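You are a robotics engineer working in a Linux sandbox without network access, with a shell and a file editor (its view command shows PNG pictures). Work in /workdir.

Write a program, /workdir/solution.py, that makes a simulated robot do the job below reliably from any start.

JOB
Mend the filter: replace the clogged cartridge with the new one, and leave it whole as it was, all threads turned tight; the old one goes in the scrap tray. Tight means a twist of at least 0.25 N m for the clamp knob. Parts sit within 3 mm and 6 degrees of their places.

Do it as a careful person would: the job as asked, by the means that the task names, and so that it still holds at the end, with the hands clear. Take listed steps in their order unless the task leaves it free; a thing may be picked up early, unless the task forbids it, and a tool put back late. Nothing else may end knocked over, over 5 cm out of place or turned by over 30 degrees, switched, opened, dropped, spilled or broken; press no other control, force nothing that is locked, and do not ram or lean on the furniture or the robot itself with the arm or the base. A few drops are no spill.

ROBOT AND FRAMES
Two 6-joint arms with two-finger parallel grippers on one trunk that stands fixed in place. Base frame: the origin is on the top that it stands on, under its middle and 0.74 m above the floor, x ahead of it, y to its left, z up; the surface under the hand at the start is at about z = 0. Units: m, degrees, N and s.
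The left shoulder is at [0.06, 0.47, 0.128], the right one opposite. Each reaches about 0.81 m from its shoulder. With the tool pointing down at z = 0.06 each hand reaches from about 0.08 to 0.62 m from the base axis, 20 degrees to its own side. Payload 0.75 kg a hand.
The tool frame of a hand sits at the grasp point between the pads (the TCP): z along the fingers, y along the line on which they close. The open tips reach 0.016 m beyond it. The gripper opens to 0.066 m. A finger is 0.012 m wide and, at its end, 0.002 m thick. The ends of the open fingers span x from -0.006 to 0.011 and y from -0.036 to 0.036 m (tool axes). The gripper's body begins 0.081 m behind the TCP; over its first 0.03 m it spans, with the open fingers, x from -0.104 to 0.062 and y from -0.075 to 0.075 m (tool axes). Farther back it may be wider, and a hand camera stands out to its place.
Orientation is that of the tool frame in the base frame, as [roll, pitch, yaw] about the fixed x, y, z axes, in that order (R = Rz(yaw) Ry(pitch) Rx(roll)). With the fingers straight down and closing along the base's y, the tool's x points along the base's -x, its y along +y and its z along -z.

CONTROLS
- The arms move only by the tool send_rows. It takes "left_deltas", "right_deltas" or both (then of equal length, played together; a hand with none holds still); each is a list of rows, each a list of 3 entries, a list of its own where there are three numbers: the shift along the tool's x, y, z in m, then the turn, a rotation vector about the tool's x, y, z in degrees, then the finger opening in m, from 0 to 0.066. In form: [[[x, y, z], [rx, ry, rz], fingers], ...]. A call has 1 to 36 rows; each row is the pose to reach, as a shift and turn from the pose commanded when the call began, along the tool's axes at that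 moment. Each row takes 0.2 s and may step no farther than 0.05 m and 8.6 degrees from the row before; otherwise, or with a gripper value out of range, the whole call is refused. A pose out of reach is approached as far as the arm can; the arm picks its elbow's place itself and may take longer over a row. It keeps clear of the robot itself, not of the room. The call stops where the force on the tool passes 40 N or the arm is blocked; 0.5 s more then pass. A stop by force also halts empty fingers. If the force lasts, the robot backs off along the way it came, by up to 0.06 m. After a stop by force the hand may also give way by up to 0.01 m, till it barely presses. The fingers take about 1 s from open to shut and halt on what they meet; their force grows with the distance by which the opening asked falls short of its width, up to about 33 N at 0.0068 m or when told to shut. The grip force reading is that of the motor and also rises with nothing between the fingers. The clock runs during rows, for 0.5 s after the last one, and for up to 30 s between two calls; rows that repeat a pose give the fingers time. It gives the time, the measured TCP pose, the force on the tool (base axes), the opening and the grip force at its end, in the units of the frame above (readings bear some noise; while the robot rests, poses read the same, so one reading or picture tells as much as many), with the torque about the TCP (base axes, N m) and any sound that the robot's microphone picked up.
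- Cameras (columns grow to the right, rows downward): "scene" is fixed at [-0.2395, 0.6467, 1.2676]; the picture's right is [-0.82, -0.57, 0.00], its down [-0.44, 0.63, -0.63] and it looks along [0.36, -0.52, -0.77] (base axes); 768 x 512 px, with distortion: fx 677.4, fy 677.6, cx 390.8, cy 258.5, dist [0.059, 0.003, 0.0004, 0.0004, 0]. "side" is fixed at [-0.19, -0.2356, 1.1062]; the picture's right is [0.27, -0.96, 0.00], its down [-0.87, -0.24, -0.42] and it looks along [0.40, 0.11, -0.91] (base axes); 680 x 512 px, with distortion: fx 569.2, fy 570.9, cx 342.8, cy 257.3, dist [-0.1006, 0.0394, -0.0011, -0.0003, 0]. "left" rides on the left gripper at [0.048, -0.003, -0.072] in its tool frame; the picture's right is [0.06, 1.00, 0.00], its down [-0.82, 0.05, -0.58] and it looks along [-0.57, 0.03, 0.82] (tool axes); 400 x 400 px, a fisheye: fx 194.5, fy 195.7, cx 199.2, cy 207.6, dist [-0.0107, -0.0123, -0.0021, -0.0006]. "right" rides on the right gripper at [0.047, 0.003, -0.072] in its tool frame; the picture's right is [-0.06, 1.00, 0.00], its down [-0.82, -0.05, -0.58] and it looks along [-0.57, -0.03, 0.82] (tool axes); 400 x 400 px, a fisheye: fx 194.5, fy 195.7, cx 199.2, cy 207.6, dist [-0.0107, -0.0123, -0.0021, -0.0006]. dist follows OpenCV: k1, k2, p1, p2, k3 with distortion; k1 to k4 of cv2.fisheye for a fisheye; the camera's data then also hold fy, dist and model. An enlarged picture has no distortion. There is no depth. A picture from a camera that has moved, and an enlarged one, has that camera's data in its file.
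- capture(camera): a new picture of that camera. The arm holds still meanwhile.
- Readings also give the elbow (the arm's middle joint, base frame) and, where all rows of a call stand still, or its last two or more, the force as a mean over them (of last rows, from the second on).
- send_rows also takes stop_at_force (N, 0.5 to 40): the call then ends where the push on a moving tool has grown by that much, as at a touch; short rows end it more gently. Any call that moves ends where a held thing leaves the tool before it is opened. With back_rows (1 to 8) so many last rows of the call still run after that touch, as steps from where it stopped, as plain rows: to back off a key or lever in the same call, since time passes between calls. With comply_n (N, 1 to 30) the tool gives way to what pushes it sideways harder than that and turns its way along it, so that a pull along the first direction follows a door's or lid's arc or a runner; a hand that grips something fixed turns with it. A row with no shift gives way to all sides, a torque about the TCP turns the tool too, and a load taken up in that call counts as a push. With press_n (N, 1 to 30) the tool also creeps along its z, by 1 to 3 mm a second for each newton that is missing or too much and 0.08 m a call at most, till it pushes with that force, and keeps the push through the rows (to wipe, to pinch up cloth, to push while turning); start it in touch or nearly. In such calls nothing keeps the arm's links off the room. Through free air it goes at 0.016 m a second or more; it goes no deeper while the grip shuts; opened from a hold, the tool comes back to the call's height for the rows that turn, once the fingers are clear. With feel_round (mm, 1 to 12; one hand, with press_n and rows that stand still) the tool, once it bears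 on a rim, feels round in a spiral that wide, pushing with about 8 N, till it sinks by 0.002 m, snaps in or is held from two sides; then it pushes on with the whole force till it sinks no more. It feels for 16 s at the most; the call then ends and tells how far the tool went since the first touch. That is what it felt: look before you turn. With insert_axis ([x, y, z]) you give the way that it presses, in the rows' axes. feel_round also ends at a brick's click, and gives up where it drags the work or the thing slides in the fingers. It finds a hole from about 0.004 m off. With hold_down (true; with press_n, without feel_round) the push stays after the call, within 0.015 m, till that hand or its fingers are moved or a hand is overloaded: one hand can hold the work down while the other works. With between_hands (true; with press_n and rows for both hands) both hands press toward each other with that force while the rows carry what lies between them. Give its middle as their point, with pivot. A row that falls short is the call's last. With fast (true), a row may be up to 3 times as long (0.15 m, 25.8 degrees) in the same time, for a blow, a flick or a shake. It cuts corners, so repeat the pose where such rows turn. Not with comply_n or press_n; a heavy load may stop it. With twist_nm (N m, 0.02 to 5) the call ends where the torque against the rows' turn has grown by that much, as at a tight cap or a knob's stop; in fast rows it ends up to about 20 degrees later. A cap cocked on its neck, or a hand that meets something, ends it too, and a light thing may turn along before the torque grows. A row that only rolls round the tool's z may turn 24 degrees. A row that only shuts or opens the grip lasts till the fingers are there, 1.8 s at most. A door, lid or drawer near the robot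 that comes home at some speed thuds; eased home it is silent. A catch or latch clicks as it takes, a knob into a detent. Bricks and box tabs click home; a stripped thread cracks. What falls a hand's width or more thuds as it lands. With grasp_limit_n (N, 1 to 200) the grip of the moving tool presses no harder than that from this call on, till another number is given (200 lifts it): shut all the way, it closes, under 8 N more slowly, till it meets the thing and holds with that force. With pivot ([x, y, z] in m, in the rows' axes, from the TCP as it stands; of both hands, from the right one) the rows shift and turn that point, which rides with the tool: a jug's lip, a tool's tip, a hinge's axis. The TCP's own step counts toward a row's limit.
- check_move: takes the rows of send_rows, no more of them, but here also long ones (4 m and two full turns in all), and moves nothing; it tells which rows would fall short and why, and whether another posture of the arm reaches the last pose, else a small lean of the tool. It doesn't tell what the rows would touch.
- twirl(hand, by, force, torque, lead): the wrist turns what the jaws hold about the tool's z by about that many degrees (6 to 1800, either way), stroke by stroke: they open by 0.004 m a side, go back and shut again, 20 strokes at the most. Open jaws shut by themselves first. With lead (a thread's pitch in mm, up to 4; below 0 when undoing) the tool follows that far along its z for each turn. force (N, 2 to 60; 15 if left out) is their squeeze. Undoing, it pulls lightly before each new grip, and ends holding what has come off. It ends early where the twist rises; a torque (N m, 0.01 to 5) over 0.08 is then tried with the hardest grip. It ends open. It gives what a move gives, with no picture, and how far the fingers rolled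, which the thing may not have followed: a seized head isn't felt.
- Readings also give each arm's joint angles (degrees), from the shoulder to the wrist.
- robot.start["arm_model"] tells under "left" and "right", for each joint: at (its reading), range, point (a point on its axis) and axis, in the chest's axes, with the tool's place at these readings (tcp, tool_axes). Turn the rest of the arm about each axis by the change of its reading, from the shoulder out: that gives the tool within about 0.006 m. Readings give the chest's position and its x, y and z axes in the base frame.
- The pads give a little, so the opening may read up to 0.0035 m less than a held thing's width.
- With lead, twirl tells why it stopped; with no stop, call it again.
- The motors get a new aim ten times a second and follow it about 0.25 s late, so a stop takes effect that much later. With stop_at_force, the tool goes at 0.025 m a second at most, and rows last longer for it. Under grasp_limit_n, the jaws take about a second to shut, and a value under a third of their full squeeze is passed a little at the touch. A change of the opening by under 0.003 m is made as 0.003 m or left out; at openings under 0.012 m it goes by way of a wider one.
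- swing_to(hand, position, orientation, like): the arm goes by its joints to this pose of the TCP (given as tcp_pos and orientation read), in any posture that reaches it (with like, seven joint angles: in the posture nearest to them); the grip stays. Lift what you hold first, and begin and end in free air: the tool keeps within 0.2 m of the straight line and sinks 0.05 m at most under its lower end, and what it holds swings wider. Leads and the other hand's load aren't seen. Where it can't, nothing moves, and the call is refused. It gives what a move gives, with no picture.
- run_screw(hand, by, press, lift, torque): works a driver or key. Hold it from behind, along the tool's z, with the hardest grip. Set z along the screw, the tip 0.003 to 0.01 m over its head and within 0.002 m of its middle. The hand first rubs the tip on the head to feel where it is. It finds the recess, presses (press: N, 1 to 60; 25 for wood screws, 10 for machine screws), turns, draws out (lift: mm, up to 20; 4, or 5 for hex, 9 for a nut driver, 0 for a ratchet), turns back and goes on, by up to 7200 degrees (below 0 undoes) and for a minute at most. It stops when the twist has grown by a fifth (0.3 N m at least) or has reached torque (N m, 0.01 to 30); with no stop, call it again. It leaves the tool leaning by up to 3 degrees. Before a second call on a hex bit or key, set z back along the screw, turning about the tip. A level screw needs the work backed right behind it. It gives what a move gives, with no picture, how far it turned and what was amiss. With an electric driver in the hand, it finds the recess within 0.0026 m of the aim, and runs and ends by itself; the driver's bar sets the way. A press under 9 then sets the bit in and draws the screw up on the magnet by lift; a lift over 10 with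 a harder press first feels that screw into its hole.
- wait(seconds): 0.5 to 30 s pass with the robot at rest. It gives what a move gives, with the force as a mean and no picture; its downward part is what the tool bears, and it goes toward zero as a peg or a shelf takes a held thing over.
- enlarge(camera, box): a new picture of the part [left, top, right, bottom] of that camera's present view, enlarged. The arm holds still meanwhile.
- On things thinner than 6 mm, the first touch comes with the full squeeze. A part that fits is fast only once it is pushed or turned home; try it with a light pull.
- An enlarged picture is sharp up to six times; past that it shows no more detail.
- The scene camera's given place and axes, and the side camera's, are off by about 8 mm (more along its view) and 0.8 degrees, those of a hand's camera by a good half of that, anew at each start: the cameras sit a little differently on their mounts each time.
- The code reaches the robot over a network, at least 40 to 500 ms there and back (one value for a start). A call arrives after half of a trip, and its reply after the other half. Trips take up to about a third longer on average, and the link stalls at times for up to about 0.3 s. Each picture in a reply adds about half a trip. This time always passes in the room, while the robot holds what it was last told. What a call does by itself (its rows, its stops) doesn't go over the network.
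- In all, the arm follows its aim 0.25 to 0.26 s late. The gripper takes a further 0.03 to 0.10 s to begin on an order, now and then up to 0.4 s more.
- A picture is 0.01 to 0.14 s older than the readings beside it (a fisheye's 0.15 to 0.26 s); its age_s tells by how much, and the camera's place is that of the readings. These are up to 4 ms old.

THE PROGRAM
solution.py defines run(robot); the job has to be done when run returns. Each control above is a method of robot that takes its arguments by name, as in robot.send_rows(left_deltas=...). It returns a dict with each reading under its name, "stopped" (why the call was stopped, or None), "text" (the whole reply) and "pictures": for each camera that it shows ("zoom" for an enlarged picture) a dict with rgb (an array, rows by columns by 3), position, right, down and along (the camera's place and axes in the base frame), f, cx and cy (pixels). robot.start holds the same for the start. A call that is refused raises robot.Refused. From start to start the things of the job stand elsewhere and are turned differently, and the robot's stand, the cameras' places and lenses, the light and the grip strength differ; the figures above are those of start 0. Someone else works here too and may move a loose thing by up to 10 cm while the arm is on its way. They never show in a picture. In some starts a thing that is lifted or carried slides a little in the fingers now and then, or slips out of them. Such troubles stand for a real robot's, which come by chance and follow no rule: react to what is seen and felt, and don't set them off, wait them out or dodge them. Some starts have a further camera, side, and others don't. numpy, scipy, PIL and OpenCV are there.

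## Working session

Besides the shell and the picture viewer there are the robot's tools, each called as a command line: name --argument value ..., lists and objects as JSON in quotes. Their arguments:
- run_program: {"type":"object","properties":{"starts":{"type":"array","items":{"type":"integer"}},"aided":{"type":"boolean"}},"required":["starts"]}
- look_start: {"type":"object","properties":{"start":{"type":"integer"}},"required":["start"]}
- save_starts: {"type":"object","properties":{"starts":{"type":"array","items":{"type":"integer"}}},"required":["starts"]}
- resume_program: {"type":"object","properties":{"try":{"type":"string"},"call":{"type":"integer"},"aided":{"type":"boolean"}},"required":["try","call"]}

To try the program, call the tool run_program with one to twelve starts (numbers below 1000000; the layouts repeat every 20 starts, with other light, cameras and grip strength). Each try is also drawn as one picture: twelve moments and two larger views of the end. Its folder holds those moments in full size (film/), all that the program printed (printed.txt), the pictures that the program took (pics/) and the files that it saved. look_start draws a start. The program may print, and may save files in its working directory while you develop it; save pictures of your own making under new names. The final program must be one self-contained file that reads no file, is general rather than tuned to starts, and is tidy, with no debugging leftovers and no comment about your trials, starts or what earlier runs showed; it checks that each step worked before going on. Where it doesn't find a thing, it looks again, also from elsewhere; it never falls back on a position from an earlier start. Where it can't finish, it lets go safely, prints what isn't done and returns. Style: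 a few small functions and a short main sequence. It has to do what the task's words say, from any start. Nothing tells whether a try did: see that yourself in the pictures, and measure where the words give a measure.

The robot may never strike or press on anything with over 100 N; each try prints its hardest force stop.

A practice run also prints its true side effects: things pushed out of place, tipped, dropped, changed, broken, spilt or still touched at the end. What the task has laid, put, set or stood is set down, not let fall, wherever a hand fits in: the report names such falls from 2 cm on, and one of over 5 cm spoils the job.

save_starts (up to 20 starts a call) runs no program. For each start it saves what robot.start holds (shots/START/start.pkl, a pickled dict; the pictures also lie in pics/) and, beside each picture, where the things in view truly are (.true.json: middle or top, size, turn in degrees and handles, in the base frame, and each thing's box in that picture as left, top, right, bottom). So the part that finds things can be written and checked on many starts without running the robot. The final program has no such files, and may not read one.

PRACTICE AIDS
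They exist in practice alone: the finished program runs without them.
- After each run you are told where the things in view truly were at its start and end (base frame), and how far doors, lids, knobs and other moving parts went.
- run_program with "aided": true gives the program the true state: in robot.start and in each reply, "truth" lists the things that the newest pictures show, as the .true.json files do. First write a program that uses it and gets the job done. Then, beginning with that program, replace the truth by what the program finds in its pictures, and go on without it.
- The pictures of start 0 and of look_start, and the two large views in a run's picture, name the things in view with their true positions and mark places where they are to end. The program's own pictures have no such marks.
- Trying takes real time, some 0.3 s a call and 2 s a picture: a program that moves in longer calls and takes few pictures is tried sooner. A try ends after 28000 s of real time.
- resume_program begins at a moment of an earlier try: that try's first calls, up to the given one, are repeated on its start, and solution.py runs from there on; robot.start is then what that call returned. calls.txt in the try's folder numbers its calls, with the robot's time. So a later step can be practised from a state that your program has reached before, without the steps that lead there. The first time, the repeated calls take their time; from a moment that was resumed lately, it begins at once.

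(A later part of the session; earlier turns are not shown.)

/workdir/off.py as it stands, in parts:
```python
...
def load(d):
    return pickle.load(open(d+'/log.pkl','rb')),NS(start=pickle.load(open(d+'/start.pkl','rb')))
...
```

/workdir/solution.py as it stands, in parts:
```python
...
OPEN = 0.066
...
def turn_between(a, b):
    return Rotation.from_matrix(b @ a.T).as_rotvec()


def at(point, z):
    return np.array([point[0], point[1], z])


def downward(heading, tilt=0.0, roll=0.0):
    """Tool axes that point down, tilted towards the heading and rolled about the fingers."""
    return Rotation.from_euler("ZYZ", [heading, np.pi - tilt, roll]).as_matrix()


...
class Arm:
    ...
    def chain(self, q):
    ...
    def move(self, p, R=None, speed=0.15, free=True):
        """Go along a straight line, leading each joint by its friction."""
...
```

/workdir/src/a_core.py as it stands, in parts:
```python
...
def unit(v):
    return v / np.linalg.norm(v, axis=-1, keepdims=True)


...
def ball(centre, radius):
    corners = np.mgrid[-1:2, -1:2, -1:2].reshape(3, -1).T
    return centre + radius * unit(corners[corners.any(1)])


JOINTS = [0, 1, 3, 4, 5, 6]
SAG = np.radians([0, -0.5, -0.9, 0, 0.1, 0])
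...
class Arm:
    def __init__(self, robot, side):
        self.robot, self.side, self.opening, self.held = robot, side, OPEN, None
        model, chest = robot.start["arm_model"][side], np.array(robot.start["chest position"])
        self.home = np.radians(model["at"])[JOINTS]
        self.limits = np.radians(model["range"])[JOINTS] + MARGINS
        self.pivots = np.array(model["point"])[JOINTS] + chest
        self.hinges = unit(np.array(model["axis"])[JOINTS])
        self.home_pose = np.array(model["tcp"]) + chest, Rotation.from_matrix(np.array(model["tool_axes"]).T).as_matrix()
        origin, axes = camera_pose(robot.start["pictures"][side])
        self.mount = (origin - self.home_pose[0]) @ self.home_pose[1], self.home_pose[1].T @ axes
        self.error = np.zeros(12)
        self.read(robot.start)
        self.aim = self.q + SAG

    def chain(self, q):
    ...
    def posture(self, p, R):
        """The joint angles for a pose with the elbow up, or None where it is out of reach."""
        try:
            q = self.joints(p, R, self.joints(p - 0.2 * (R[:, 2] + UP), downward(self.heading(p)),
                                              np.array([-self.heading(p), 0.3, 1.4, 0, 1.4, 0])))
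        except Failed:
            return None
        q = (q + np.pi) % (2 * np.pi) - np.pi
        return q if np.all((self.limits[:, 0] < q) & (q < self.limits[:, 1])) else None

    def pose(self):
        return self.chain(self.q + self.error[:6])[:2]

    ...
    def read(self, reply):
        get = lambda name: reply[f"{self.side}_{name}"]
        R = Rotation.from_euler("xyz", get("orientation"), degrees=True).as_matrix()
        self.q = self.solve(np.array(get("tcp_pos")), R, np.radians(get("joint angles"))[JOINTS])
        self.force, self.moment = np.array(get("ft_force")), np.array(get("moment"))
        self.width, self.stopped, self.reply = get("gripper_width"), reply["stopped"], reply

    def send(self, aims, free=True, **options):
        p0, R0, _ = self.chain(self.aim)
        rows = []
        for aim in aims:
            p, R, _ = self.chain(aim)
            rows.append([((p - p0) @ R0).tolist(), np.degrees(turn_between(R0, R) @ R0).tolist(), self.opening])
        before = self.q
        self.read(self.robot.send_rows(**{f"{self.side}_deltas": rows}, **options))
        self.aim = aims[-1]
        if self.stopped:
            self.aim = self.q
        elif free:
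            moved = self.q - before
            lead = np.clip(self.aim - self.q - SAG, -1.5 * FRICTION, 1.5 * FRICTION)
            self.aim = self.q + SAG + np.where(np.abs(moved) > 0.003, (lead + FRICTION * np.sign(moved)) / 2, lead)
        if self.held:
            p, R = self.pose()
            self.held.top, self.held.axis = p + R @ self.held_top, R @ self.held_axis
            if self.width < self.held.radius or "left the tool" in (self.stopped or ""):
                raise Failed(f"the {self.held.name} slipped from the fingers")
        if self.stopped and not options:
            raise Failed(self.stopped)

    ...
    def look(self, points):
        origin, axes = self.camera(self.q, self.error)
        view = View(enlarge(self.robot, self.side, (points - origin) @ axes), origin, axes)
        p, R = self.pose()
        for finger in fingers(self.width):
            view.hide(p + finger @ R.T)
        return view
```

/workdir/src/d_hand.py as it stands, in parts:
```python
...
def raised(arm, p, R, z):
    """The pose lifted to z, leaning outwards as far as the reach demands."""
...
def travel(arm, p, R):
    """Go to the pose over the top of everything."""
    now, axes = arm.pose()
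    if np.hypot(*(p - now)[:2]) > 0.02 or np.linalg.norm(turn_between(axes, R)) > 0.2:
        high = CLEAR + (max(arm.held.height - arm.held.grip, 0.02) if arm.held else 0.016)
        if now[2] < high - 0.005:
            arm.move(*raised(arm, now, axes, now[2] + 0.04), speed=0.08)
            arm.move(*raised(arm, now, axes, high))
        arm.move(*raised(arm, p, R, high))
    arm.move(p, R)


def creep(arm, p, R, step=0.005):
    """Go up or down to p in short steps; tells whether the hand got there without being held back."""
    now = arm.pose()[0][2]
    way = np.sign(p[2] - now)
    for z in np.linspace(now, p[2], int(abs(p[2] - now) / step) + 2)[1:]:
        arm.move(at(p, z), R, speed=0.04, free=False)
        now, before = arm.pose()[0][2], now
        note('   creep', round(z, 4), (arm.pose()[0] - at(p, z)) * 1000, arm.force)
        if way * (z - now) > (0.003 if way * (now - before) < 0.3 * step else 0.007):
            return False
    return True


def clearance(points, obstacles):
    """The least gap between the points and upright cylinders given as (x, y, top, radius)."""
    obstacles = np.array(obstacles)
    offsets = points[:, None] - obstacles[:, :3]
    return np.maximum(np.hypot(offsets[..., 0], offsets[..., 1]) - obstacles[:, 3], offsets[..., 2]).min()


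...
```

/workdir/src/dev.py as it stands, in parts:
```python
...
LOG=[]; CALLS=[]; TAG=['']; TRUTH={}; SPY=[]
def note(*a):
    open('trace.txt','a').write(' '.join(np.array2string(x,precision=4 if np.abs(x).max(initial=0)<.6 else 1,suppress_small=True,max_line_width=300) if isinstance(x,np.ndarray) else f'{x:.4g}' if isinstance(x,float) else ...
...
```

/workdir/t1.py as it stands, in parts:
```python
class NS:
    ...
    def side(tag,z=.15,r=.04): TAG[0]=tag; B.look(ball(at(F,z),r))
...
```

run_program --starts '[0,2,3,4,5,6,8,10,12,13,14,19]' --aided true

```text
start 0: the program ran to its end; ended at 163 s after 113 calls; force stops 1, the hardest at 47 N; side effects: filter knob is still touched; picture: runs/016_start0/film.png
truly, at the start (base frame, m): new cartridge middle [0.152, 0.015, 0.036], turned -60.0 degrees; strainer hood middle [0.185, 0.15, 0.092], turned -90.0 degrees; spacer ring middle [0.185, 0.15, 0.115], turned -90.0 degrees; filter bowl middle [0.185, 0.15, 0.082], turned -90.0 degrees; clamp knob middle [0.185, 0.15, 0.144], turned -90.0 degrees; clogged cartridge middle [0.185, 0.15, 0.066], turned -90.0 degrees; scrap tray top [0.131, -0.143, 0.004], turned -175.0 degrees; leaflet middle [0.492, 0.201, 0.133], turned -97.0 degrees
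truly, at the end (base frame, m): new cartridge middle [0.152, 0.015, 0.036], turned -60.0 degrees; strainer hood middle [0.185, 0.15, 0.092], turned -90.0 degrees; spacer ring middle [0.185, 0.15, 0.115], turned -90.0 degrees; filter bowl middle [0.185, 0.15, 0.082], turned -90.0 degrees; clamp knob middle [0.185, 0.289, 0.01], turned 77.0 degrees; clogged cartridge middle [0.185, 0.15, 0.066], turned -90.0 degrees; scrap tray top [0.131, -0.143, 0.004], turned -175.0 degrees; leaflet middle [0.492, 0.201, 0.133], turned -97.0 degrees; scrap tray middle [0.131, -0.143, 0.018], turned -175.0 degrees
113 unscrew FAILED stopped in row 2 (left hand): the force on the tool passed its limit at 47 N (the readings are from after the stop); the commanded pose is now the measured one

start 2: the program ran to its end; ended at 616 s after 460 calls; force stops 0; side effects: none; picture: runs/016_start2/film.png
truly, at the start (base frame, m): new cartridge middle [0.141, 0.125, 0.036], turned 161.0 degrees; strainer hood middle [0.285, 0.15, 0.092], turned -90.0 degrees; filter bowl middle [0.285, 0.15, 0.082], turned -90.0 degrees; clamp knob middle [0.285, 0.15, 0.144], turned -90.0 degrees; clogged cartridge middle [0.285, 0.15, 0.066], turned -90.0 degrees; scrap tray top [0.295, -0.185, 0.004], turned -90.0 degrees; leaflet middle [0.49, 0.196, 0.133], turned -92.0 degrees; scrap tray middle [0.295, -0.185, 0.018], turned -90.0 degrees
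truly, at the end (base frame, m): new cartridge middle [0.285, 0.15, 0.066], turned -177.0 degrees; strainer hood middle [0.285, 0.151, 0.092], turned -97.0 degrees; filter bowl middle [0.285, 0.151, 0.082], turned -89.0 degrees; clamp knob middle [0.285, 0.15, 0.144], turned 66.0 degrees; clogged cartridge middle [0.025, 0.17, 0.036], turned -132.0 degrees; scrap tray top [0.295, -0.185, 0.004], turned -90.0 degrees; leaflet middle [0.49, 0.196, 0.133], turned -92.0 degrees; scrap tray middle [0.295, -0.185, 0.018], turned -90.0 degrees

start 3: the program ran to its end; ended at 420 s after 276 calls; force stops 0; side effects: none; picture: runs/016_start3/film.png
truly, at the start (base frame, m): new cartridge middle [0.319, 0.017, 0.036], turned 128.0 degrees; strainer hood middle [0.285, 0.15, 0.092], turned -90.0 degrees; spacer ring middle [0.285, 0.15, 0.115], turned -90.0 degrees; filter bowl middle [0.285, 0.15, 0.082], turned -90.0 degrees; clamp knob middle [0.285, 0.15, 0.144], turned -90.0 degrees; clogged cartridge middle [0.285, 0.15, 0.066], turned -90.0 degrees; scrap tray top [0.218, -0.12, 0.004], turned 159.0 degrees; leaflet middle [0.478, 0.132, 0.133], turned -94.0 degrees
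truly, at the end (base frame, m): new cartridge middle [0.286, 0.15, 0.066], turned 134.0 degrees; strainer hood middle [0.292, 0.371, 0.014], turned -66.0 degrees; spacer ring middle [0.304, 0.383, 0.037], turned -96.0 degrees; filter bowl middle [0.167, 0.209, 0.052], turned -103.0 degrees; clamp knob middle [0.283, 0.29, 0.01], turned 176.0 degrees; clogged cartridge middle [0.025, 0.165, 0.036], turned -133.0 degrees; scrap tray top [0.218, -0.12, 0.004], turned 159.0 degrees; leaflet middle [0.478, 0.132, 0.133], turned -94.0 degrees
276 on strainer hood FAILED the strainer hood slipped from the fingers

start 4: the program ran to its end; ended at 620 s after 472 calls; force stops 0; side effects: none; picture: runs/016_start4/film.png
truly, at the start (base frame, m): new cartridge middle [0.152, 0.035, 0.036], turned -121.0 degrees; strainer hood middle [0.285, 0.15, 0.092], turned -90.0 degrees; filter bowl middle [0.285, 0.15, 0.082], turned -90.0 degrees; clamp knob middle [0.285, 0.15, 0.144], turned -90.0 degrees; clogged cartridge middle [0.285, 0.15, 0.066], turned -90.0 degrees; scrap tray top [0.295, -0.185, 0.004], turned -90.0 degrees; leaflet middle [0.518, 0.197, 0.133], turned -100.0 degrees; scrap tray middle [0.295, -0.185, 0.018], turned -90.0 degrees
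truly, at the end (base frame, m): new cartridge middle [0.285, 0.15, 0.066], turned -97.0 degrees; strainer hood middle [0.285, 0.151, 0.092], turned -94.0 degrees; filter bowl middle [0.286, 0.151, 0.082], turned -90.0 degrees; clamp knob middle [0.285, 0.15, 0.144], turned -115.0 degrees; clogged cartridge middle [0.026, 0.17, 0.036], turned -133.0 degrees; scrap tray top [0.295, -0.185, 0.004], turned -90.0 degrees; leaflet middle [0.518, 0.197, 0.133], turned -100.0 degrees; scrap tray middle [0.295, -0.185, 0.018], turned -90.0 degrees

start 5: the program ran to its end; ended at 292 s after 226 calls; force stops 0; side effects: none; picture: runs/016_start5/film.png
truly, at the start (base frame, m): new cartridge middle [0.182, -0.02, 0.036], turned -154.0 degrees; strainer hood middle [0.185, 0.15, 0.092], turned -90.0 degrees; spacer ring middle [0.185, 0.15, 0.115], turned -90.0 degrees; filter bowl middle [0.185, 0.15, 0.082], turned -90.0 degrees; clamp knob middle [0.185, 0.15, 0.144], turned -90.0 degrees; clogged cartridge middle [0.185, 0.15, 0.066], turned -90.0 degrees; scrap tray top [0.195, -0.185, 0.004], turned -90.0 degrees; leaflet middle [0.412, 0.126, 0.133], turned -110.0 degrees; scrap tray middle [0.195, -0.185, 0.018], turned -90.0 degrees
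truly, at the end (base frame, m): new cartridge middle [0.182, -0.02, 0.036], turned -154.0 degrees; strainer hood middle [-0.056, 0.287, 0.014], turned -143.0 degrees; spacer ring middle [-0.056, 0.287, 0.037], turned -143.0 degrees; filter bowl middle [0.064, 0.208, 0.052], turned -111.0 degrees; clamp knob middle [0.182, 0.288, 0.01], turned -157.0 degrees; clogged cartridge middle [-0.056, 0.166, 0.036], turned -147.0 degrees; scrap tray top [0.195, -0.185, 0.004], turned -90.0 degrees; scrap tray middle [0.195, -0.185, 0.018], turned -90.0 degrees; leaflet middle [0.412, 0.126, 0.133], turned -110.0 degrees
225 on new cartridge elf.send([self.aim + step + np.minimum(np.abs(step) / 0.002, 0.7) * slack])
    ~~~~~~~~~^^^^^^^^^^^^^^^^^^^^^^^^^^^^^^^^^^^^^^^^^^^^^^^^^^^^^^^^^^^^^^^^^^^
  File "solution.py", line 172, in send
    self.read(self.robot.send_rows(**{f"{self.side}_deltas": rows}, **options))
              ~~~~~~~~~~~~~~~~~~~~^^^^^^^^^^^^^^^^^^^^^^^^^^^^^^^^^^^^^^^^^^^^
  File "solution.py", line 717, in call
    r=getattr(s.robot,name)(**kw); s.n+=1; s.see(r)
           ~~~~~~~~~~~~^^
Refused: row 1 steps farther than a row can; nothing moved

start 6: the program ran to its end; ended at 292 s after 183 calls; force stops 0; side effects: filter hood is still touched; picture: runs/016_start6/film.png
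truly, at the start (base frame, m): new cartridge middle [0.211, -0.024, 0.036], turned -51.0 degrees; strainer hood middle [0.285, 0.15, 0.092], turned -90.0 degrees; spacer ring middle [0.285, 0.15, 0.115], turned -90.0 degrees; filter bowl middle [0.285, 0.15, 0.082], turned -90.0 degrees; clamp knob middle [0.285, 0.15, 0.144], turned -90.0 degrees; clogged cartridge middle [0.285, 0.15, 0.066], turned -90.0 degrees; scrap tray top [0.232, -0.145, 0.004], turned -87.0 degrees; leaflet middle [0.454, 0.063, 0.133], turned -97.0 degrees; scrap tray middle [0.232, -0.145, 0.018], turned -87.0 degrees
truly, at the end (base frame, m): new cartridge middle [0.211, -0.024, 0.036], turned -51.0 degrees; strainer hood middle [0.29, 0.37, 0.014], turned -66.0 degrees; spacer ring middle [0.29, 0.37, 0.037], turned -66.0 degrees; filter bowl middle [0.167, 0.21, 0.052], turned -103.0 degrees; clamp knob middle [0.288, 0.291, 0.01], turned 174.0 degrees; clogged cartridge middle [0.285, 0.15, 0.066], turned -90.0 degrees; scrap tray top [0.232, -0.145, 0.004], turned -87.0 degrees; leaflet middle [0.454, 0.063, 0.133], turned -97.0 degrees; scrap tray middle [0.232, -0.145, 0.018], turned -87.0 degrees
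183 off strainer hood FAILED the strainer hood found no footing

start 8: the program ran to its end; ended at 551 s after 336 calls; force stops 0; side effects: none; picture: runs/016_start8/film.png
truly, at the start (base frame, m): new cartridge middle [0.13, -0.026, 0.036], turned 33.0 degrees; strainer hood middle [0.335, 0.1, 0.092], turned -90.0 degrees; spacer ring middle [0.335, 0.1, 0.115], turned -90.0 degrees; filter bowl middle [0.335, 0.1, 0.082], turned -90.0 degrees; clamp knob middle [0.335, 0.1, 0.144], turned -90.0 degrees; clogged cartridge middle [0.335, 0.1, 0.066], turned -90.0 degrees; scrap tray top [0.345, -0.235, 0.004], turned -90.0 degrees; scrap tray middle [0.345, -0.235, 0.018], turned -90.0 degrees; leaflet middle [0.621, 0.047, 0.133], turned -96.0 degrees
truly, at the end (base frame, m): new cartridge middle [0.335, 0.1, 0.066], turned -8.0 degrees; strainer hood middle [0.335, 0.1, 0.092], turned -151.0 degrees; spacer ring middle [0.335, 0.1, 0.115], turned -151.0 degrees; filter bowl middle [0.335, 0.099, 0.082], turned -60.0 degrees; clamp knob middle [0.432, 0.247, 0.01], turned 167.0 degrees; clogged cartridge middle [0.337, 0.359, 0.036], turned -59.0 degrees; scrap tray top [0.345, -0.235, 0.004], turned -90.0 degrees; scrap tray middle [0.345, -0.235, 0.018], turned -90.0 degrees; leaflet middle [0.621, 0.047, 0.133], turned -96.0 degrees
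336 on knob FAILED the clamp knob is not where it was

start 10: the program ran to its end; ended at 312 s after 236 calls; force stops 0; side effects: none; picture: runs/016_start10/film.png
truly, at the start (base frame, m): new cartridge middle [0.206, -0.057, 0.036], turned 116.0 degrees; strainer hood middle [0.185, 0.15, 0.092], turned -90.0 degrees; filter bowl middle [0.185, 0.15, 0.082], turned -90.0 degrees; clamp knob middle [0.185, 0.15, 0.144], turned -90.0 degrees; clogged cartridge middle [0.185, 0.15, 0.066], turned -90.0 degrees; scrap tray top [0.195, -0.185, 0.004], turned -90.0 degrees; leaflet middle [0.436, 0.216, 0.133], turned -92.0 degrees; scrap tray middle [0.195, -0.185, 0.018], turned -90.0 degrees
truly, at the end (base frame, m): new cartridge middle [0.206, -0.057, 0.036], turned 116.0 degrees; strainer hood middle [-0.057, 0.289, 0.014], turned -143.0 degrees; filter bowl middle [0.064, 0.208, 0.052], turned -111.0 degrees; clamp knob middle [0.184, 0.288, 0.01], turned 82.0 degrees; clogged cartridge middle [-0.057, 0.169, 0.036], turned -145.0 degrees; scrap tray top [0.195, -0.185, 0.004], turned -90.0 degrees; scrap tray middle [0.195, -0.185, 0.018], turned -90.0 degrees
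235 on new cartridge elf.send([self.aim + step + np.minimum(np.abs(step) / 0.002, 0.7) * slack])
    ~~~~~~~~~^^^^^^^^^^^^^^^^^^^^^^^^^^^^^^^^^^^^^^^^^^^^^^^^^^^^^^^^^^^^^^^^^^^
  File "solution.py", line 172, in send
    self.read(self.robot.send_rows(**{f"{self.side}_deltas": rows}, **options))
              ~~~~~~~~~~~~~~~~~~~~^^^^^^^^^^^^^^^^^^^^^^^^^^^^^^^^^^^^^^^^^^^^
  File "solution.py", line 717, in call
    r=getattr(s.robot,name)(**kw); s.n+=1; s.see(r)
           ~~~~~~~~~~~~^^
Refused: row 1 steps farther than a row can; nothing moved

start 12: the program ran to its end; ended at 658 s after 465 calls; force stops 0; side effects: none; picture: runs/016_start12/film.png
truly, at the start (base frame, m): new cartridge middle [0.138, 0.077, 0.036], turned 120.0 degrees; strainer hood middle [0.235, 0.1, 0.092], turned -90.0 degrees; spacer ring middle [0.235, 0.1, 0.115], turned -90.0 degrees; filter bowl middle [0.235, 0.1, 0.082], turned -90.0 degrees; clamp knob middle [0.235, 0.1, 0.144], turned -90.0 degrees; clogged cartridge middle [0.235, 0.1, 0.066], turned -90.0 degrees; scrap tray top [0.178, -0.104, 0.004], turned -34.0 degrees; leaflet middle [0.554, 0.129, 0.133], turned -86.0 degrees; scrap tray middle [0.178, -0.104, 0.018], turned -34.0 degrees
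truly, at the end (base frame, m): new cartridge middle [0.236, 0.1, 0.066], turned 105.0 degrees; strainer hood middle [0.236, 0.1, 0.092], turned -89.0 degrees; spacer ring middle [0.236, 0.1, 0.115], turned -89.0 degrees; filter bowl middle [0.235, 0.101, 0.082], turned -91.0 degrees; clamp knob middle [0.235, 0.1, 0.144], turned 59.0 degrees; clogged cartridge middle [-0.025, 0.163, 0.036], turned -176.0 degrees; scrap tray top [0.178, -0.104, 0.004], turned -34.0 degrees; scrap tray middle [0.178, -0.104, 0.018], turned -34.0 degrees; leaflet middle [0.554, 0.129, 0.133], turned -86.0 degrees

start 13: the program ran to its end; ended at 650 s after 471 calls; force stops 0; side effects: none; picture: runs/016_start13/film.png
truly, at the start (base frame, m): new cartridge middle [0.153, 0.148, 0.036], turned -39.0 degrees; strainer hood middle [0.235, 0.1, 0.092], turned -90.0 degrees; spacer ring middle [0.235, 0.1, 0.115], turned -90.0 degrees; filter bowl middle [0.235, 0.1, 0.082], turned -90.0 degrees; clamp knob middle [0.235, 0.1, 0.144], turned -90.0 degrees; clogged cartridge middle [0.235, 0.1, 0.066], turned -90.0 degrees; scrap tray top [0.182, -0.116, 0.004], turned -5.0 degrees; leaflet middle [0.534, 0.186, 0.133], turned -93.0 degrees
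truly, at the end (base frame, m): new cartridge middle [0.235, 0.099, 0.066], turned -29.0 degrees; strainer hood middle [0.235, 0.099, 0.092], turned -89.0 degrees; spacer ring middle [0.235, 0.099, 0.115], turned -89.0 degrees; filter bowl middle [0.235, 0.1, 0.082], turned -90.0 degrees; clamp knob middle [0.235, 0.1, 0.144], turned 156.0 degrees; clogged cartridge middle [0.014, 0.238, 0.036], turned -126.0 degrees; scrap tray top [0.182, -0.116, 0.004], turned -5.0 degrees; scrap tray middle [0.182, -0.116, 0.018], turned -5.0 degrees; leaflet middle [0.534, 0.186, 0.133], turned -93.0 degrees

start 14: the program ran to its end; ended at 658 s after 485 calls; force stops 0; side effects: none; picture: runs/016_start14/film.png
truly, at the start (base frame, m): new cartridge middle [0.332, 0.073, 0.036], turned 114.0 degrees; strainer hood middle [0.235, 0.1, 0.092], turned -90.0 degrees; spacer ring middle [0.235, 0.1, 0.115], turned -90.0 degrees; filter bowl middle [0.235, 0.1, 0.082], turned -90.0 degrees; clamp knob middle [0.235, 0.1, 0.144], turned -90.0 degrees; clogged cartridge middle [0.235, 0.1, 0.066], turned -90.0 degrees; scrap tray top [0.176, -0.069, 0.004], turned 21.0 degrees; leaflet middle [0.515, 0.215, 0.133], turned -102.0 degrees; scrap tray middle [0.176, -0.069, 0.018], turned 21.0 degrees
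truly, at the end (base frame, m): new cartridge middle [0.235, 0.099, 0.066], turned 75.0 degrees; strainer hood middle [0.235, 0.1, 0.092], turned -83.0 degrees; spacer ring middle [0.235, 0.1, 0.115], turned -85.0 degrees; filter bowl middle [0.234, 0.1, 0.082], turned -95.0 degrees; clamp knob middle [0.235, 0.1, 0.144], turned 161.0 degrees; clogged cartridge middle [-0.026, 0.156, 0.036], turned -170.0 degrees; scrap tray top [0.176, -0.069, 0.004], turned 21.0 degrees; scrap tray middle [0.176, -0.069, 0.018], turned 21.0 degrees; leaflet middle [0.515, 0.215, 0.133], turned -102.0 degrees

start 19: the program ran to its end; ended at 43 s after 26 calls; force stops 0; side effects: none; picture: runs/016_start19/film.png
truly, at the start (base frame, m): new cartridge middle [0.148, 0.027, 0.036], turned -74.0 degrees; strainer hood middle [0.115, -0.1, 0.092], turned 90.0 degrees; spacer ring middle [0.115, -0.1, 0.115], turned 90.0 degrees; filter bowl middle [0.115, -0.1, 0.082], turned 90.0 degrees; clamp knob middle [0.115, -0.1, 0.144], turned 90.0 degrees; clogged cartridge middle [0.115, -0.1, 0.066], turned 90.0 degrees; scrap tray top [0.105, 0.235, 0.004], turned 90.0 degrees; scrap tray middle [0.105, 0.235, 0.018], turned 90.0 degrees
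truly, at the end (base frame, m): new cartridge middle [0.148, 0.027, 0.036], turned -74.0 degrees; strainer hood middle [0.115, -0.1, 0.092], turned 90.0 degrees; spacer ring middle [0.115, -0.1, 0.115], turned 90.0 degrees; filter bowl middle [0.115, -0.1, 0.082], turned 90.0 degrees; clamp knob middle [0.115, -0.1, 0.144], turned 90.0 degrees; clogged cartridge middle [0.115, -0.1, 0.066], turned 90.0 degrees; scrap tray top [0.105, 0.235, 0.004], turned 90.0 degrees; leaflet middle [-0.172, -0.025, 0.133], turned 87.0 degrees; scrap tray middle [0.105, 0.235, 0.018], turned 90.0 degrees
25 unscrew elf.send([self.aim + step + np.minimum(np.abs(step) / 0.002, 0.7) * slack])
    ~~~~~~~~~^^^^^^^^^^^^^^^^^^^^^^^^^^^^^^^^^^^^^^^^^^^^^^^^^^^^^^^^^^^^^^^^^^^
  File "solution.py", line 172, in send
    self.read(self.robot.send_rows(**{f"{self.side}_deltas": rows}, **options))
              ~~~~~~~~~~~~~~~~~~~~^^^^^^^^^^^^^^^^^^^^^^^^^^^^^^^^^^^^^^^^^^^^
  File "solution.py", line 717, in call
    r=getattr(s.robot,name)(**kw); s.n+=1; s.see(r)
           ~~~~~~~~~~~~^^
Refused: row 1 steps farther than a row can; nothing moved
```

```bash
cd /workdir && cat > tl.py <<'E'
import re,sys
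# compact trace: tl.py RUN FROM TO (call numbers)
lo,hi=int(sys.argv[2]),int(sys.argv[3]) if len(sys.argv)>3 else 9999
n=0; out=''
for l in open('runs/'+sys.argv[1]+'/trace.txt'):
    m=re.match(r'(\d+) ',l)
    if m: n=int(m.group(1))
    if not lo<=n<=hi: continue
    if 'creep' in l:
        if len(sys.argv)>4: continue
        v=[float(x) for x in re.findall(r'-?\d+\.?\d*(?:e-?\d+)?',l)]
        out+=f"{v[0]*1e3:.0f}({v[1]:.1f},{v[2]:.1f},{v[3]:.1f}|{v[6]:.0f}) "
    else: out+=('\n' if out[-1:]!='\n' else '')+re.sub(r'(\.\d\d\d\d)\d*',r'\1',re.sub(' +',' ',l)).replace('[ ','[')[:190].rstrip()+'\n'
print(out)
E
python tl.py 016_start0 103; python tl.py 016_start6 165; python tl.py 016_start3 262; python tl.py 016_start19 20;  python tl.py 016_start5 218; python tl.py 016_start10 226;  python tl.py 016_start8 329
cat > moves.py <<'E'
import pickle,sys,glob,numpy as np
# in-hand drift and finger force per run
for d in sorted(glob.glob('runs/'+sys.argv[1]+'*')):
    C=pickle.load(open(d+'/calls.pkl','rb')); L=pickle.load(open(d+'/log.pkl','rb'))
    ff=max(max(c['r'].get('left_finger_force',0),c['r'].get('right_finger_force',0)) for c in C)
    print(d,'grip',ff,[(e['n'],e['name'][:7],((e['top']-e['guess'][0])*1e3).round().tolist(),round(float(np.degrees(np.linalg.norm(e['axis']-e['guess'][1]))),1)) for e in L if 'top' in e and e['n']>26 and (np.linalg.norm(e['top']-e['guess'][0])>.0035 or np.linalg.norm(e['axis']-e['guess'][1])>.04)])
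E
python moves.py 016
```

```text
105 #21 saw clamp knob [0.1768 0.2909 0.0591] moved [0.1716 -0.1011 -0.3158] tilt [0.0116 0.2768] tool [-0.1 -0.2 1.8] 0.66 0.93 T[0.183, 0.291, 0.05] 0
27(0.3,-0.2,-0.5|3) 24(1.6,-2.1,0.8|4) 21(0.3,-0.1,0.2|4) 18(0.3,-0.2,2.9|20) 15(1.1,-0.5,2.9|27) 13(1.6,-1.4,4.6|28) 
113 send_rows STOPPED stopped in row 2 (left hand): the force on the tool passed its limit at 47 N (the readings are from after the stop); the commanded pose is now the measured one


174 #24 saw strainer hood [0.2832 0.3731 0.0675] moved [-0.3559 -0.5298 -0.1836] tilt [0.8 -0.3] tool [0.6 -0.1 -1.4] 0.72 0.92 T[0.286, 0.37, 0.055] 0
31(0.4,1.1,-1.1|1) 28(0.1,0.4,-0.0|3) 25(-0.9,0.1,-0.3|2) 22(-0.8,0.2,1.9|12) 20(0.4,-0.4,4.0|20) 16(2.1,-0.8,4.9|21) 14(3.3,-1.3,5.6|19) 11(4.8,-1.9,5.7|21) 

263 slid new cartridge 0 [-0.0002 0. -0.0458] 0.0011
266 ===== on strainer hood
best_pose 0.0199 [24.4 -5.4 139.6 -0.7 45.5 -1.7]
271 #29 saw strainer hood [0.2847 0.3681 0.0269] moved [0.3848 -0.1132 -0.0364] tilt [-0.4113 0.2719] tool [-0.8 -0.4 51. ] 0.83 0.95 T[0.286, 0.369, 0.014] 0
274 close strainer hood 0.0448
276 send_rows STOPPED stopped in row 5 (left hand): the held thing left the tool; the commanded pose is now the measured one


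20 #9 saw clamp knob [0.1144 -0.1027 0.1537] moved [0.226 -0.1481 -0.3385] tilt [0.1897 -0.1092] tool [42.3 -0.1 39.5] 0.89 0.83 T[0.115, -0.1, 0.144] 0
22 #10 saw clamp knob [0.1143 -0.1029 0.1537] moved [0.0886 -0.1375 -0.2874] tilt [0.3538 -0.5378] tool [-0.5 0.3 29.1] 0.85 0.96 T[0.115, -0.1, 0.144] 0
cal 9 [0.1144 -0.1029 0.154 ] 1.36 [-0. 0.5 0.3 -1.9 0.9 -0.5] [-2.3 -1.2 -1.7]
22 ===== unscrew


222 #27 saw new cartridge [0.1695 -0.0209 0.0735] moved [-12.5 -0.9 1.5] tilt [-0.4007 0.1745] tool [-54.4 212.4 114.9] 0.83 0.87 T[0.182, -0.02, 0.036] 0
224 #28 saw new cartridge [0.1693 -0.0207 0.0739] moved [-0.1973 0.2304 0.3362] tilt [-0.4199 0.2099] tool [-54.3 212.2 114.6] 0.82 0.89 T[0.182, -0.02, 0.036] 0


227 ===== on new cartridge
best_pose 0.0199 [74.7 43.7 54.6 -1. 80.6 -0.8]
232 #28 saw new cartridge [0.1972 -0.0552 0.0742] moved [-8.8 1.8 2.2] tilt [-0.5638 0.4918] tool [-70.3 264.8 110.7] 0.74 0.85 T[0.206, -0.057, 0.036] 0
234 #29 saw new cartridge [0.197 -0.055 0.0744] moved [-0.2121 0.2432 0.1517] tilt [-0.6 0.5] tool [-70.1 264.5 110.6] 0.71 0.86 T[0.206, -0.057, 0.036] 0


331 ===== on knob
best_pose 0.0184 [41.9 12.2 116.5 -2.9 49.7 27.9]
336 #34 saw clamp knob [0.3573 0.2373 0.0157] moved [31.5 2.5 -4.2] tilt [-1.4 5.2] tool [-29.6 9.2 46.2] 0.00 0.27 T[0.432, 0.247, 0.01] 0

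runs/016_start0 grip 33.4 []
runs/016_start10 grip 33.7 [(53, 'clamp k', [-1.0, 1.0, 0.0], 2.5), (62, 'clamp k', [-1.0, 0.0, 1.0], 2.5), (232, 'new car', [-9.0, 2.0, 2.0], 0.7)]
runs/016_start12 grip 33.7 [(234, 'new car', [7.0, 5.0, 4.0], 0.6)]
runs/016_start13 grip 33.8 [(199, 'clogged', [-1.0, 1.0, 4.0], 0.7)]
runs/016_start14 grip 31.7 [(102, 'clamp k', [2.0, -1.0, -5.0], 1.4), (482, 'clamp k', [3.0, 4.0, -0.0], 1.0)]
runs/016_start19 grip 0.2 []
runs/016_start2 grip 33.7 [(236, 'new car', [4.0, 4.0, 3.0], 0.6), (288, 'straine', [0.0, -0.0, 4.0], 0.6), (335, 'bowl', [-0.0, 2.0, -5.0], 0.2), (377, 'clamp k', [-2.0, 1.0, 3.0], 0.5)]
runs/016_start3 grip 33.7 [(214, 'new car', [-3.0, -0.0, 2.0], 0.4)]
runs/016_start4 grip 32.8 [(242, 'new car', [4.0, 1.0, 3.0], 1.0), (421, 'clamp k', [-2.0, -1.0, -2.0], 2.8), (432, 'clamp k', [0.0, 1.0, 2.0], 2.4), (461, 'clamp k', [-1.0, 2.0, 0.0], 3.2), (469, 'clamp k', [1.0, -0.0, -0.0], 2.7)]
runs/016_start5 grip 33.6 [(222, 'new car', [-12.0, -1.0, 2.0], 0.4)]
runs/016_start6 grip 33.6 []
runs/016_start8 grip 33.6 [(220, 'new car', [-11.0, -3.0, 4.0], 0.3), (336, 'clamp k', [31.0, 3.0, -4.0], 5.3)]
```

```bash
cd /workdir && python - <<'E'
import pickle,glob,re,numpy as np
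for d,ns in (('016_start5',(219,220,221)),('016_start19',(24,25))):
    C=pickle.load(open(f'runs/{d}/calls.pkl','rb'))
    for n in ns:
        c=C[n-1]; s='left' if 'left_deltas' in c['kw'] else 'right'
        print(d,n,len(c['kw'][s+'_deltas']),[l for l in c['r']['text'].split('\n') if l.startswith((s+'_tcp',s+'_joint')) or not l.startswith(('left_','right_','chest'))])
for d in sorted(glob.glob('runs/016*')):
    F=[];pz=0
    for l in open(d+'/trace.txt'):
        if 'creep' in l:
            v=[float(x) for x in re.findall(r'-?\d+\.?\d*(?:e-?\d+)?',l)]; F.append((np.sign(v[0]-pz),v[6],abs(v[0]-pz))); pz=v[0]
    if not F: continue
    F=np.array(F); F=F[F[:,2]<.008]
    print(d,np.percentile(F[F[:,0]<0,1],[5,50,70,80]),np.percentile(F[F[:,0]>0,1],[0,5,50,95]), re.findall(r'twist (.*)',open(d+'/trace.txt').read()))
E
python -c "
import pickle
s=pickle.load(open('shots/19/start.pkl','rb')); print(s.keys()); print({k:v for k,v in s['arm_model'].items() if k not in('left','right')}, s['arm_model']['left'].keys())"
```

```text
016_start5 219 4 ['time_s: 286.9', 'left_tcp_pos: [-0.0578, 0.1564, 0.1863]', 'left_joint angles: [112.7, -4.9, 0.0, 103.8, -3.6, 79.8, -18.6]', "left joints allow a turn about the tool's z of: [150.0, -190.0]"]
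016_start5 220 24 ['time_s: 288.9', 'left_tcp_pos: [0.0048, 0.111, 0.1855]', 'left_joint angles: [100.6, 0.6, 0.0, 97.6, -3.5, 80.9, -17.7]', "left hand out of reach, approached as far as the arm can: row 7 (row 7: the arm would meet the robot's body; short by 0.016 m and 3.0 degrees)", "left joints allow a turn about the tool's z of: [150.0, -190.0]"]
016_start5 221 16 ['time_s: 289.6', 'left_tcp_pos: [0.0048, 0.111, 0.1855]', 'left_joint angles: [100.6, 0.6, 0.0, 97.6, -3.5, 80.9, -17.7]', "left hand out of reach, approached as far as the arm can: row 1 (row 1: the arm would meet the robot's body; short by 0.016 m and 2.0 degrees)", "left joints allow a turn about the tool's z of: [150.0, -190.0]"]
016_start19 24 1 ['time_s: 40.1', 'right_tcp_pos: [0.1089, -0.0983, 0.1613]', 'right_joint angles: [81.6, 3.2, 0.0, 99.0, 1.8, 76.3, 0.0]', "right joints allow a turn about the tool's z of: [170.0, -170.0]"]
016_start19 25 7 ['time_s: 42.4', 'right_tcp_pos: [0.1089, -0.0987, 0.1609]', 'right_joint angles: [81.6, 3.3, 0.0, 99.0, 1.8, 76.4, -134.3]', "right joints allow a turn about the tool's z of: [310.0, -40.0]"]
runs/016_start0 [ 3.62 20.   25.36 26.92] [-6.7  -6.4  -5.   -0.15] []
runs/016_start10 [ 2.415  7.3   12.75  16.   ] [-7.8  -6.9  -5.9  -5.08] []
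runs/016_start12 [1.4  3.1  3.57 3.88] [-19.4    -6.705  -5.5    -4.2  ] ['0.58 59']
runs/016_start13 [1.26 3.55 4.51 5.  ] [-13.3    -7.01   -6.1    -4.995] ['0.45 157', '0.57 157', '0.73 156']
runs/016_start14 [0.05 2.75 3.3  3.78] [-7.   -6.6  -5.1  -3.99] ['0.44 162', '0.51 162', '0.66 161']
runs/016_start2 [0.76 3.2  3.7  4.56] [-17.1    -6.71   -5.3    -4.295] ['0.3 74', '0.43 71', '0.49 70', '0.55 68', '0.63 66']
runs/016_start3 [2.03 3.1  3.72 6.9 ] [-6.8  -6.   -5.   -3.91] []
runs/016_start4 [2.11 3.6  3.98 4.68] [-7.   -6.6  -5.5  -4.59] ['0.33 -115', '0.46 -115', '0.7 -115']
runs/016_start5 [ 2.3  10.4  17.45 21.5 ] [-7.1  -6.81 -6.   -4.56] []
runs/016_start6 [ 1.49 12.95 19.46 20.28] [-6.6  -6.51 -5.7  -4.98] []
runs/016_start8 [0.535 2.9   3.59  4.2  ] [-7.8   -7.4   -5.05  -3.885] []
dict_keys(['stopped', 'text', 'time_s', 'left_tcp_pos', 'left_orientation', 'left_ft_force', 'left_moment', 'left_gripper_width', 'left_finger_force', 'left_joint angles', 'left_elbow', 'right_tcp_pos', 'right_orientation', 'right_ft_force', 'right_moment', 'right_gripper_width', 'right_finger_force', 'right_joint angles', 'right_elbow', 'chest position', 'chest axes', 'pictures', 'arm_model'])
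{} dict_keys(['at', 'range', 'point', 'axis', 'slides', 'tcp', 'tool_axes'])
```

```bash
cd /workdir
cat > t2.py <<'E'

def run(robot):
    import re
    A=Arm(robot,'left'); A.move(np.array([.15,.25,.28]),downward(-1.1)); p0,R0,_=A.chain(A.aim)
    for a in (-20,0,30,60,90,120,150):
        out=f'{a}: '
        for z in (.02,.07,.16,.27):
            for rel in (180,90,0):
                d=np.array([np.cos(np.radians(a)),np.sin(np.radians(a)),0]); R=downward(np.radians(a+(rel if rel!=90 or a>60 else -90)))
                rows=[[((at(d*r,z)-p0)@R0).tolist(),np.degrees(turn_between(R0,R)@R0).tolist(),OPEN] for r in np.arange(.18,.02,-.005)]
                t=robot.check_move(left_deltas=rows)['text']; m=re.search(r'row (\d+)[^;]*body',t)
                if a==0 and z==.07 and rel==180: print(t[:500])
                out+=f"{185-5*int(m.group(1)) if m else '-'} "
            out+='| '
        print(out)
E
cat src/[a-c]_*.py t2.py src/dev.py > solution.py
```

```text
(no output)
```

run_program --starts '[5]' --aided true

```text
start 5: the program ran to its end; ended at 9 s after 85 calls; force stops 0; side effects: none; picture: runs/017_start5/film.png
truly, at the start (base frame, m): new cartridge middle [0.182, -0.02, 0.036], turned -154.0 degrees; strainer hood middle [0.185, 0.15, 0.092], turned -90.0 degrees; spacer ring middle [0.185, 0.15, 0.115], turned -90.0 degrees; filter bowl middle [0.185, 0.15, 0.082], turned -90.0 degrees; clamp knob middle [0.185, 0.15, 0.144], turned -90.0 degrees; clogged cartridge middle [0.185, 0.15, 0.066], turned -90.0 degrees; scrap tray top [0.195, -0.185, 0.004], turned -90.0 degrees; leaflet middle [0.412, 0.126, 0.133], turned -110.0 degrees; scrap tray middle [0.195, -0.185, 0.018], turned -90.0 degrees
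truly, at the end (base frame, m): new cartridge middle [0.182, -0.02, 0.036], turned -154.0 degrees; strainer hood middle [0.185, 0.15, 0.092], turned -90.0 degrees; spacer ring middle [0.185, 0.15, 0.115], turned -90.0 degrees; filter bowl middle [0.185, 0.15, 0.082], turned -90.0 degrees; clamp knob middle [0.185, 0.15, 0.144], turned -90.0 degrees; clogged cartridge middle [0.185, 0.15, 0.066], turned -90.0 degrees; scrap tray top [0.195, -0.185, 0.004], turned -90.0 degrees; leaflet middle [0.412, 0.126, 0.133], turned -110.0 degrees; scrap tray middle [0.195, -0.185, 0.018], turned -90.0 degrees
-20: 120 105 85 | 105 80 60 | 75 50 30 | - - - | 
left hand would fall short: row 17, 18, 19, 20, 21, 22, 23, 24, 25, 26, 27, 28, 29, 30, 31, 32 (row 17: the arm would meet the robot's body; short by 0.006 m and 0.0 degrees; no clear posture reaches the last pose from here)
0: 115 105 85 | 100 80 60 | 70 45 30 | 35 - - | 
30: 120 105 85 | 105 80 60 | 75 50 - | - - - | 
60: 120 100 85 | 110 80 65 | - 55 - | - - - | 
90: 125 100 - | 125 90 - | 45 70 - | 35 40 - | 
120: 135 100 85 | 140 100 80 | 70 90 65 | 85 90 80 | 
150: 140 100 85 | 155 110 95 | 180 135 110 | 125 180 120 |
```

```bash
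cd /workdir
python - <<'E'
import pickle
C=pickle.load(open('runs/016_start8/calls.pkl','rb')); last=None
for c in C[100:]:
    t={x['name']:x for x in c['r'].get('truth',[])}.get('clamp knob')
    if t and t['centre']!=last: last=t['centre']; print(c['n'],c['tag'],last,c['r'].get('left_tcp_pos'))
s=open('src/a_core.py').read()
s=s.replace('''        self.home = np.radians(model["at"])[JOINTS]
''','''        self.signs = np.array([-1, 1, 1, 1, 1, 1] if model["axis"][0][2] < 0 else [1, 1, 1, 1, 1, -1])
        self.home = np.radians(model["at"])[JOINTS] * self.signs
''').replace('''unit(np.array(model["axis"])[JOINTS])''','''unit(np.array(model["axis"])[JOINTS]) * self.signs[:, None]''')
s=s.replace('np.radians(get("joint angles"))[JOINTS])','np.radians(get("joint angles"))[JOINTS] * self.signs)').replace("[-self.heading(p), 0.3","[self.heading(p), 0.3")
s=s.replace('''        self.width, self.stopped, self.reply = get("gripper_width"), reply["stopped"], reply
''','''        self.width = get("gripper_width")
        self.stopped = reply["stopped"] or ("the move fell short" if "out of reach" in reply["text"] else "")
''').replace('''(self.stopped or "")''','self.stopped').replace('''            self.aim = self.q
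''','''            self.aim = self.q + SAG * ("fell short" in self.stopped)
''')
open('src/a_core.py','w').write(s)
s=open('src/d_hand.py').read()
s=s.replace('''        arm.move(*raised(arm, p, R, high))
''','''        way = np.linspace(at(now, 0), at(p, 0), 9)
        nearest = np.linalg.norm(way, axis=1).argmin()
        if 0 < nearest < 8 and np.linalg.norm(way[nearest]) < 0.15:
            arm.move(*raised(arm, 0.18 * unit(way[nearest]), axes, high))
        arm.move(*raised(arm, p, R, high))
''')
a=s.index("    now = arm.pose()[0][2]"); b=s.index("def clearance")
s=s[:a]+'''    start = arm.pose()[0][2]
    way = np.sign(p[2] - start)
    for z in np.linspace(start, p[2], int(abs(p[2] - start) / 0.003) + 2)[1:]:
        arm.move(at(p, z), R, free=False)
        note('   creep', round(z, 4), (arm.pose()[0] - at(p, z)) * 1000, arm.force)
        if not -13 < arm.force[2] < 9.5 or way * (z - arm.pose()[0][2]) > 0.007:
            return False
    return True


def overlook(arm, point, size=0.13):
    """A view from high above of the surroundings of the point."""
    heading, distance = arm.heading(point), np.hypot(*(point - arm.pivots[1])[:2])
    reach = np.clip(distance + 0.04, 0.22, 0.42)
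    p = at(arm.pivots[1] + reach * np.array([np.cos(heading), np.sin(heading), 0]), 0.305)
    travel(arm, p, downward(heading, max(np.arctan2(distance + 0.04 - reach, 0.37 - point[2]), 0)))
    return arm.look(ball(point, size))


'''+s[b:]
s=s.replace("def creep(arm, p, R, step=0.005)","def creep(arm, p, R)")
open('src/d_hand.py','w').write(s)
E
cat > t2.py <<'E'

def run(robot):
    A=Arm(robot,'left'); B=Arm(robot,'right')
    for arm,s in ((A,1),(B,-1)):
        for pt in ((.24,.12,.154),(.22,.0,0),(.22,-.17,0),(.22,.17,0),(.05,.25,0),(.3,.3,0)):
            TAG[0]=f'{arm.side[0]} {pt}'; pt=np.array(pt)*[1,s,1]; overlook(arm,pt); LOG[-1]['pt']=pt; note(arm.side,arm.pose()[0],np.degrees(arm.q))
E
cat src/[a-d]_*.py t2.py src/dev.py > solution.py
```

```text
101 unscrew [0.334, 0.239, 0.01] [0.3356, 0.234, 0.0583]
335 on knob [0.407, 0.245, 0.01] [0.3353, 0.2345, 0.0624]
336 on knob [0.432, 0.247, 0.01] None
```

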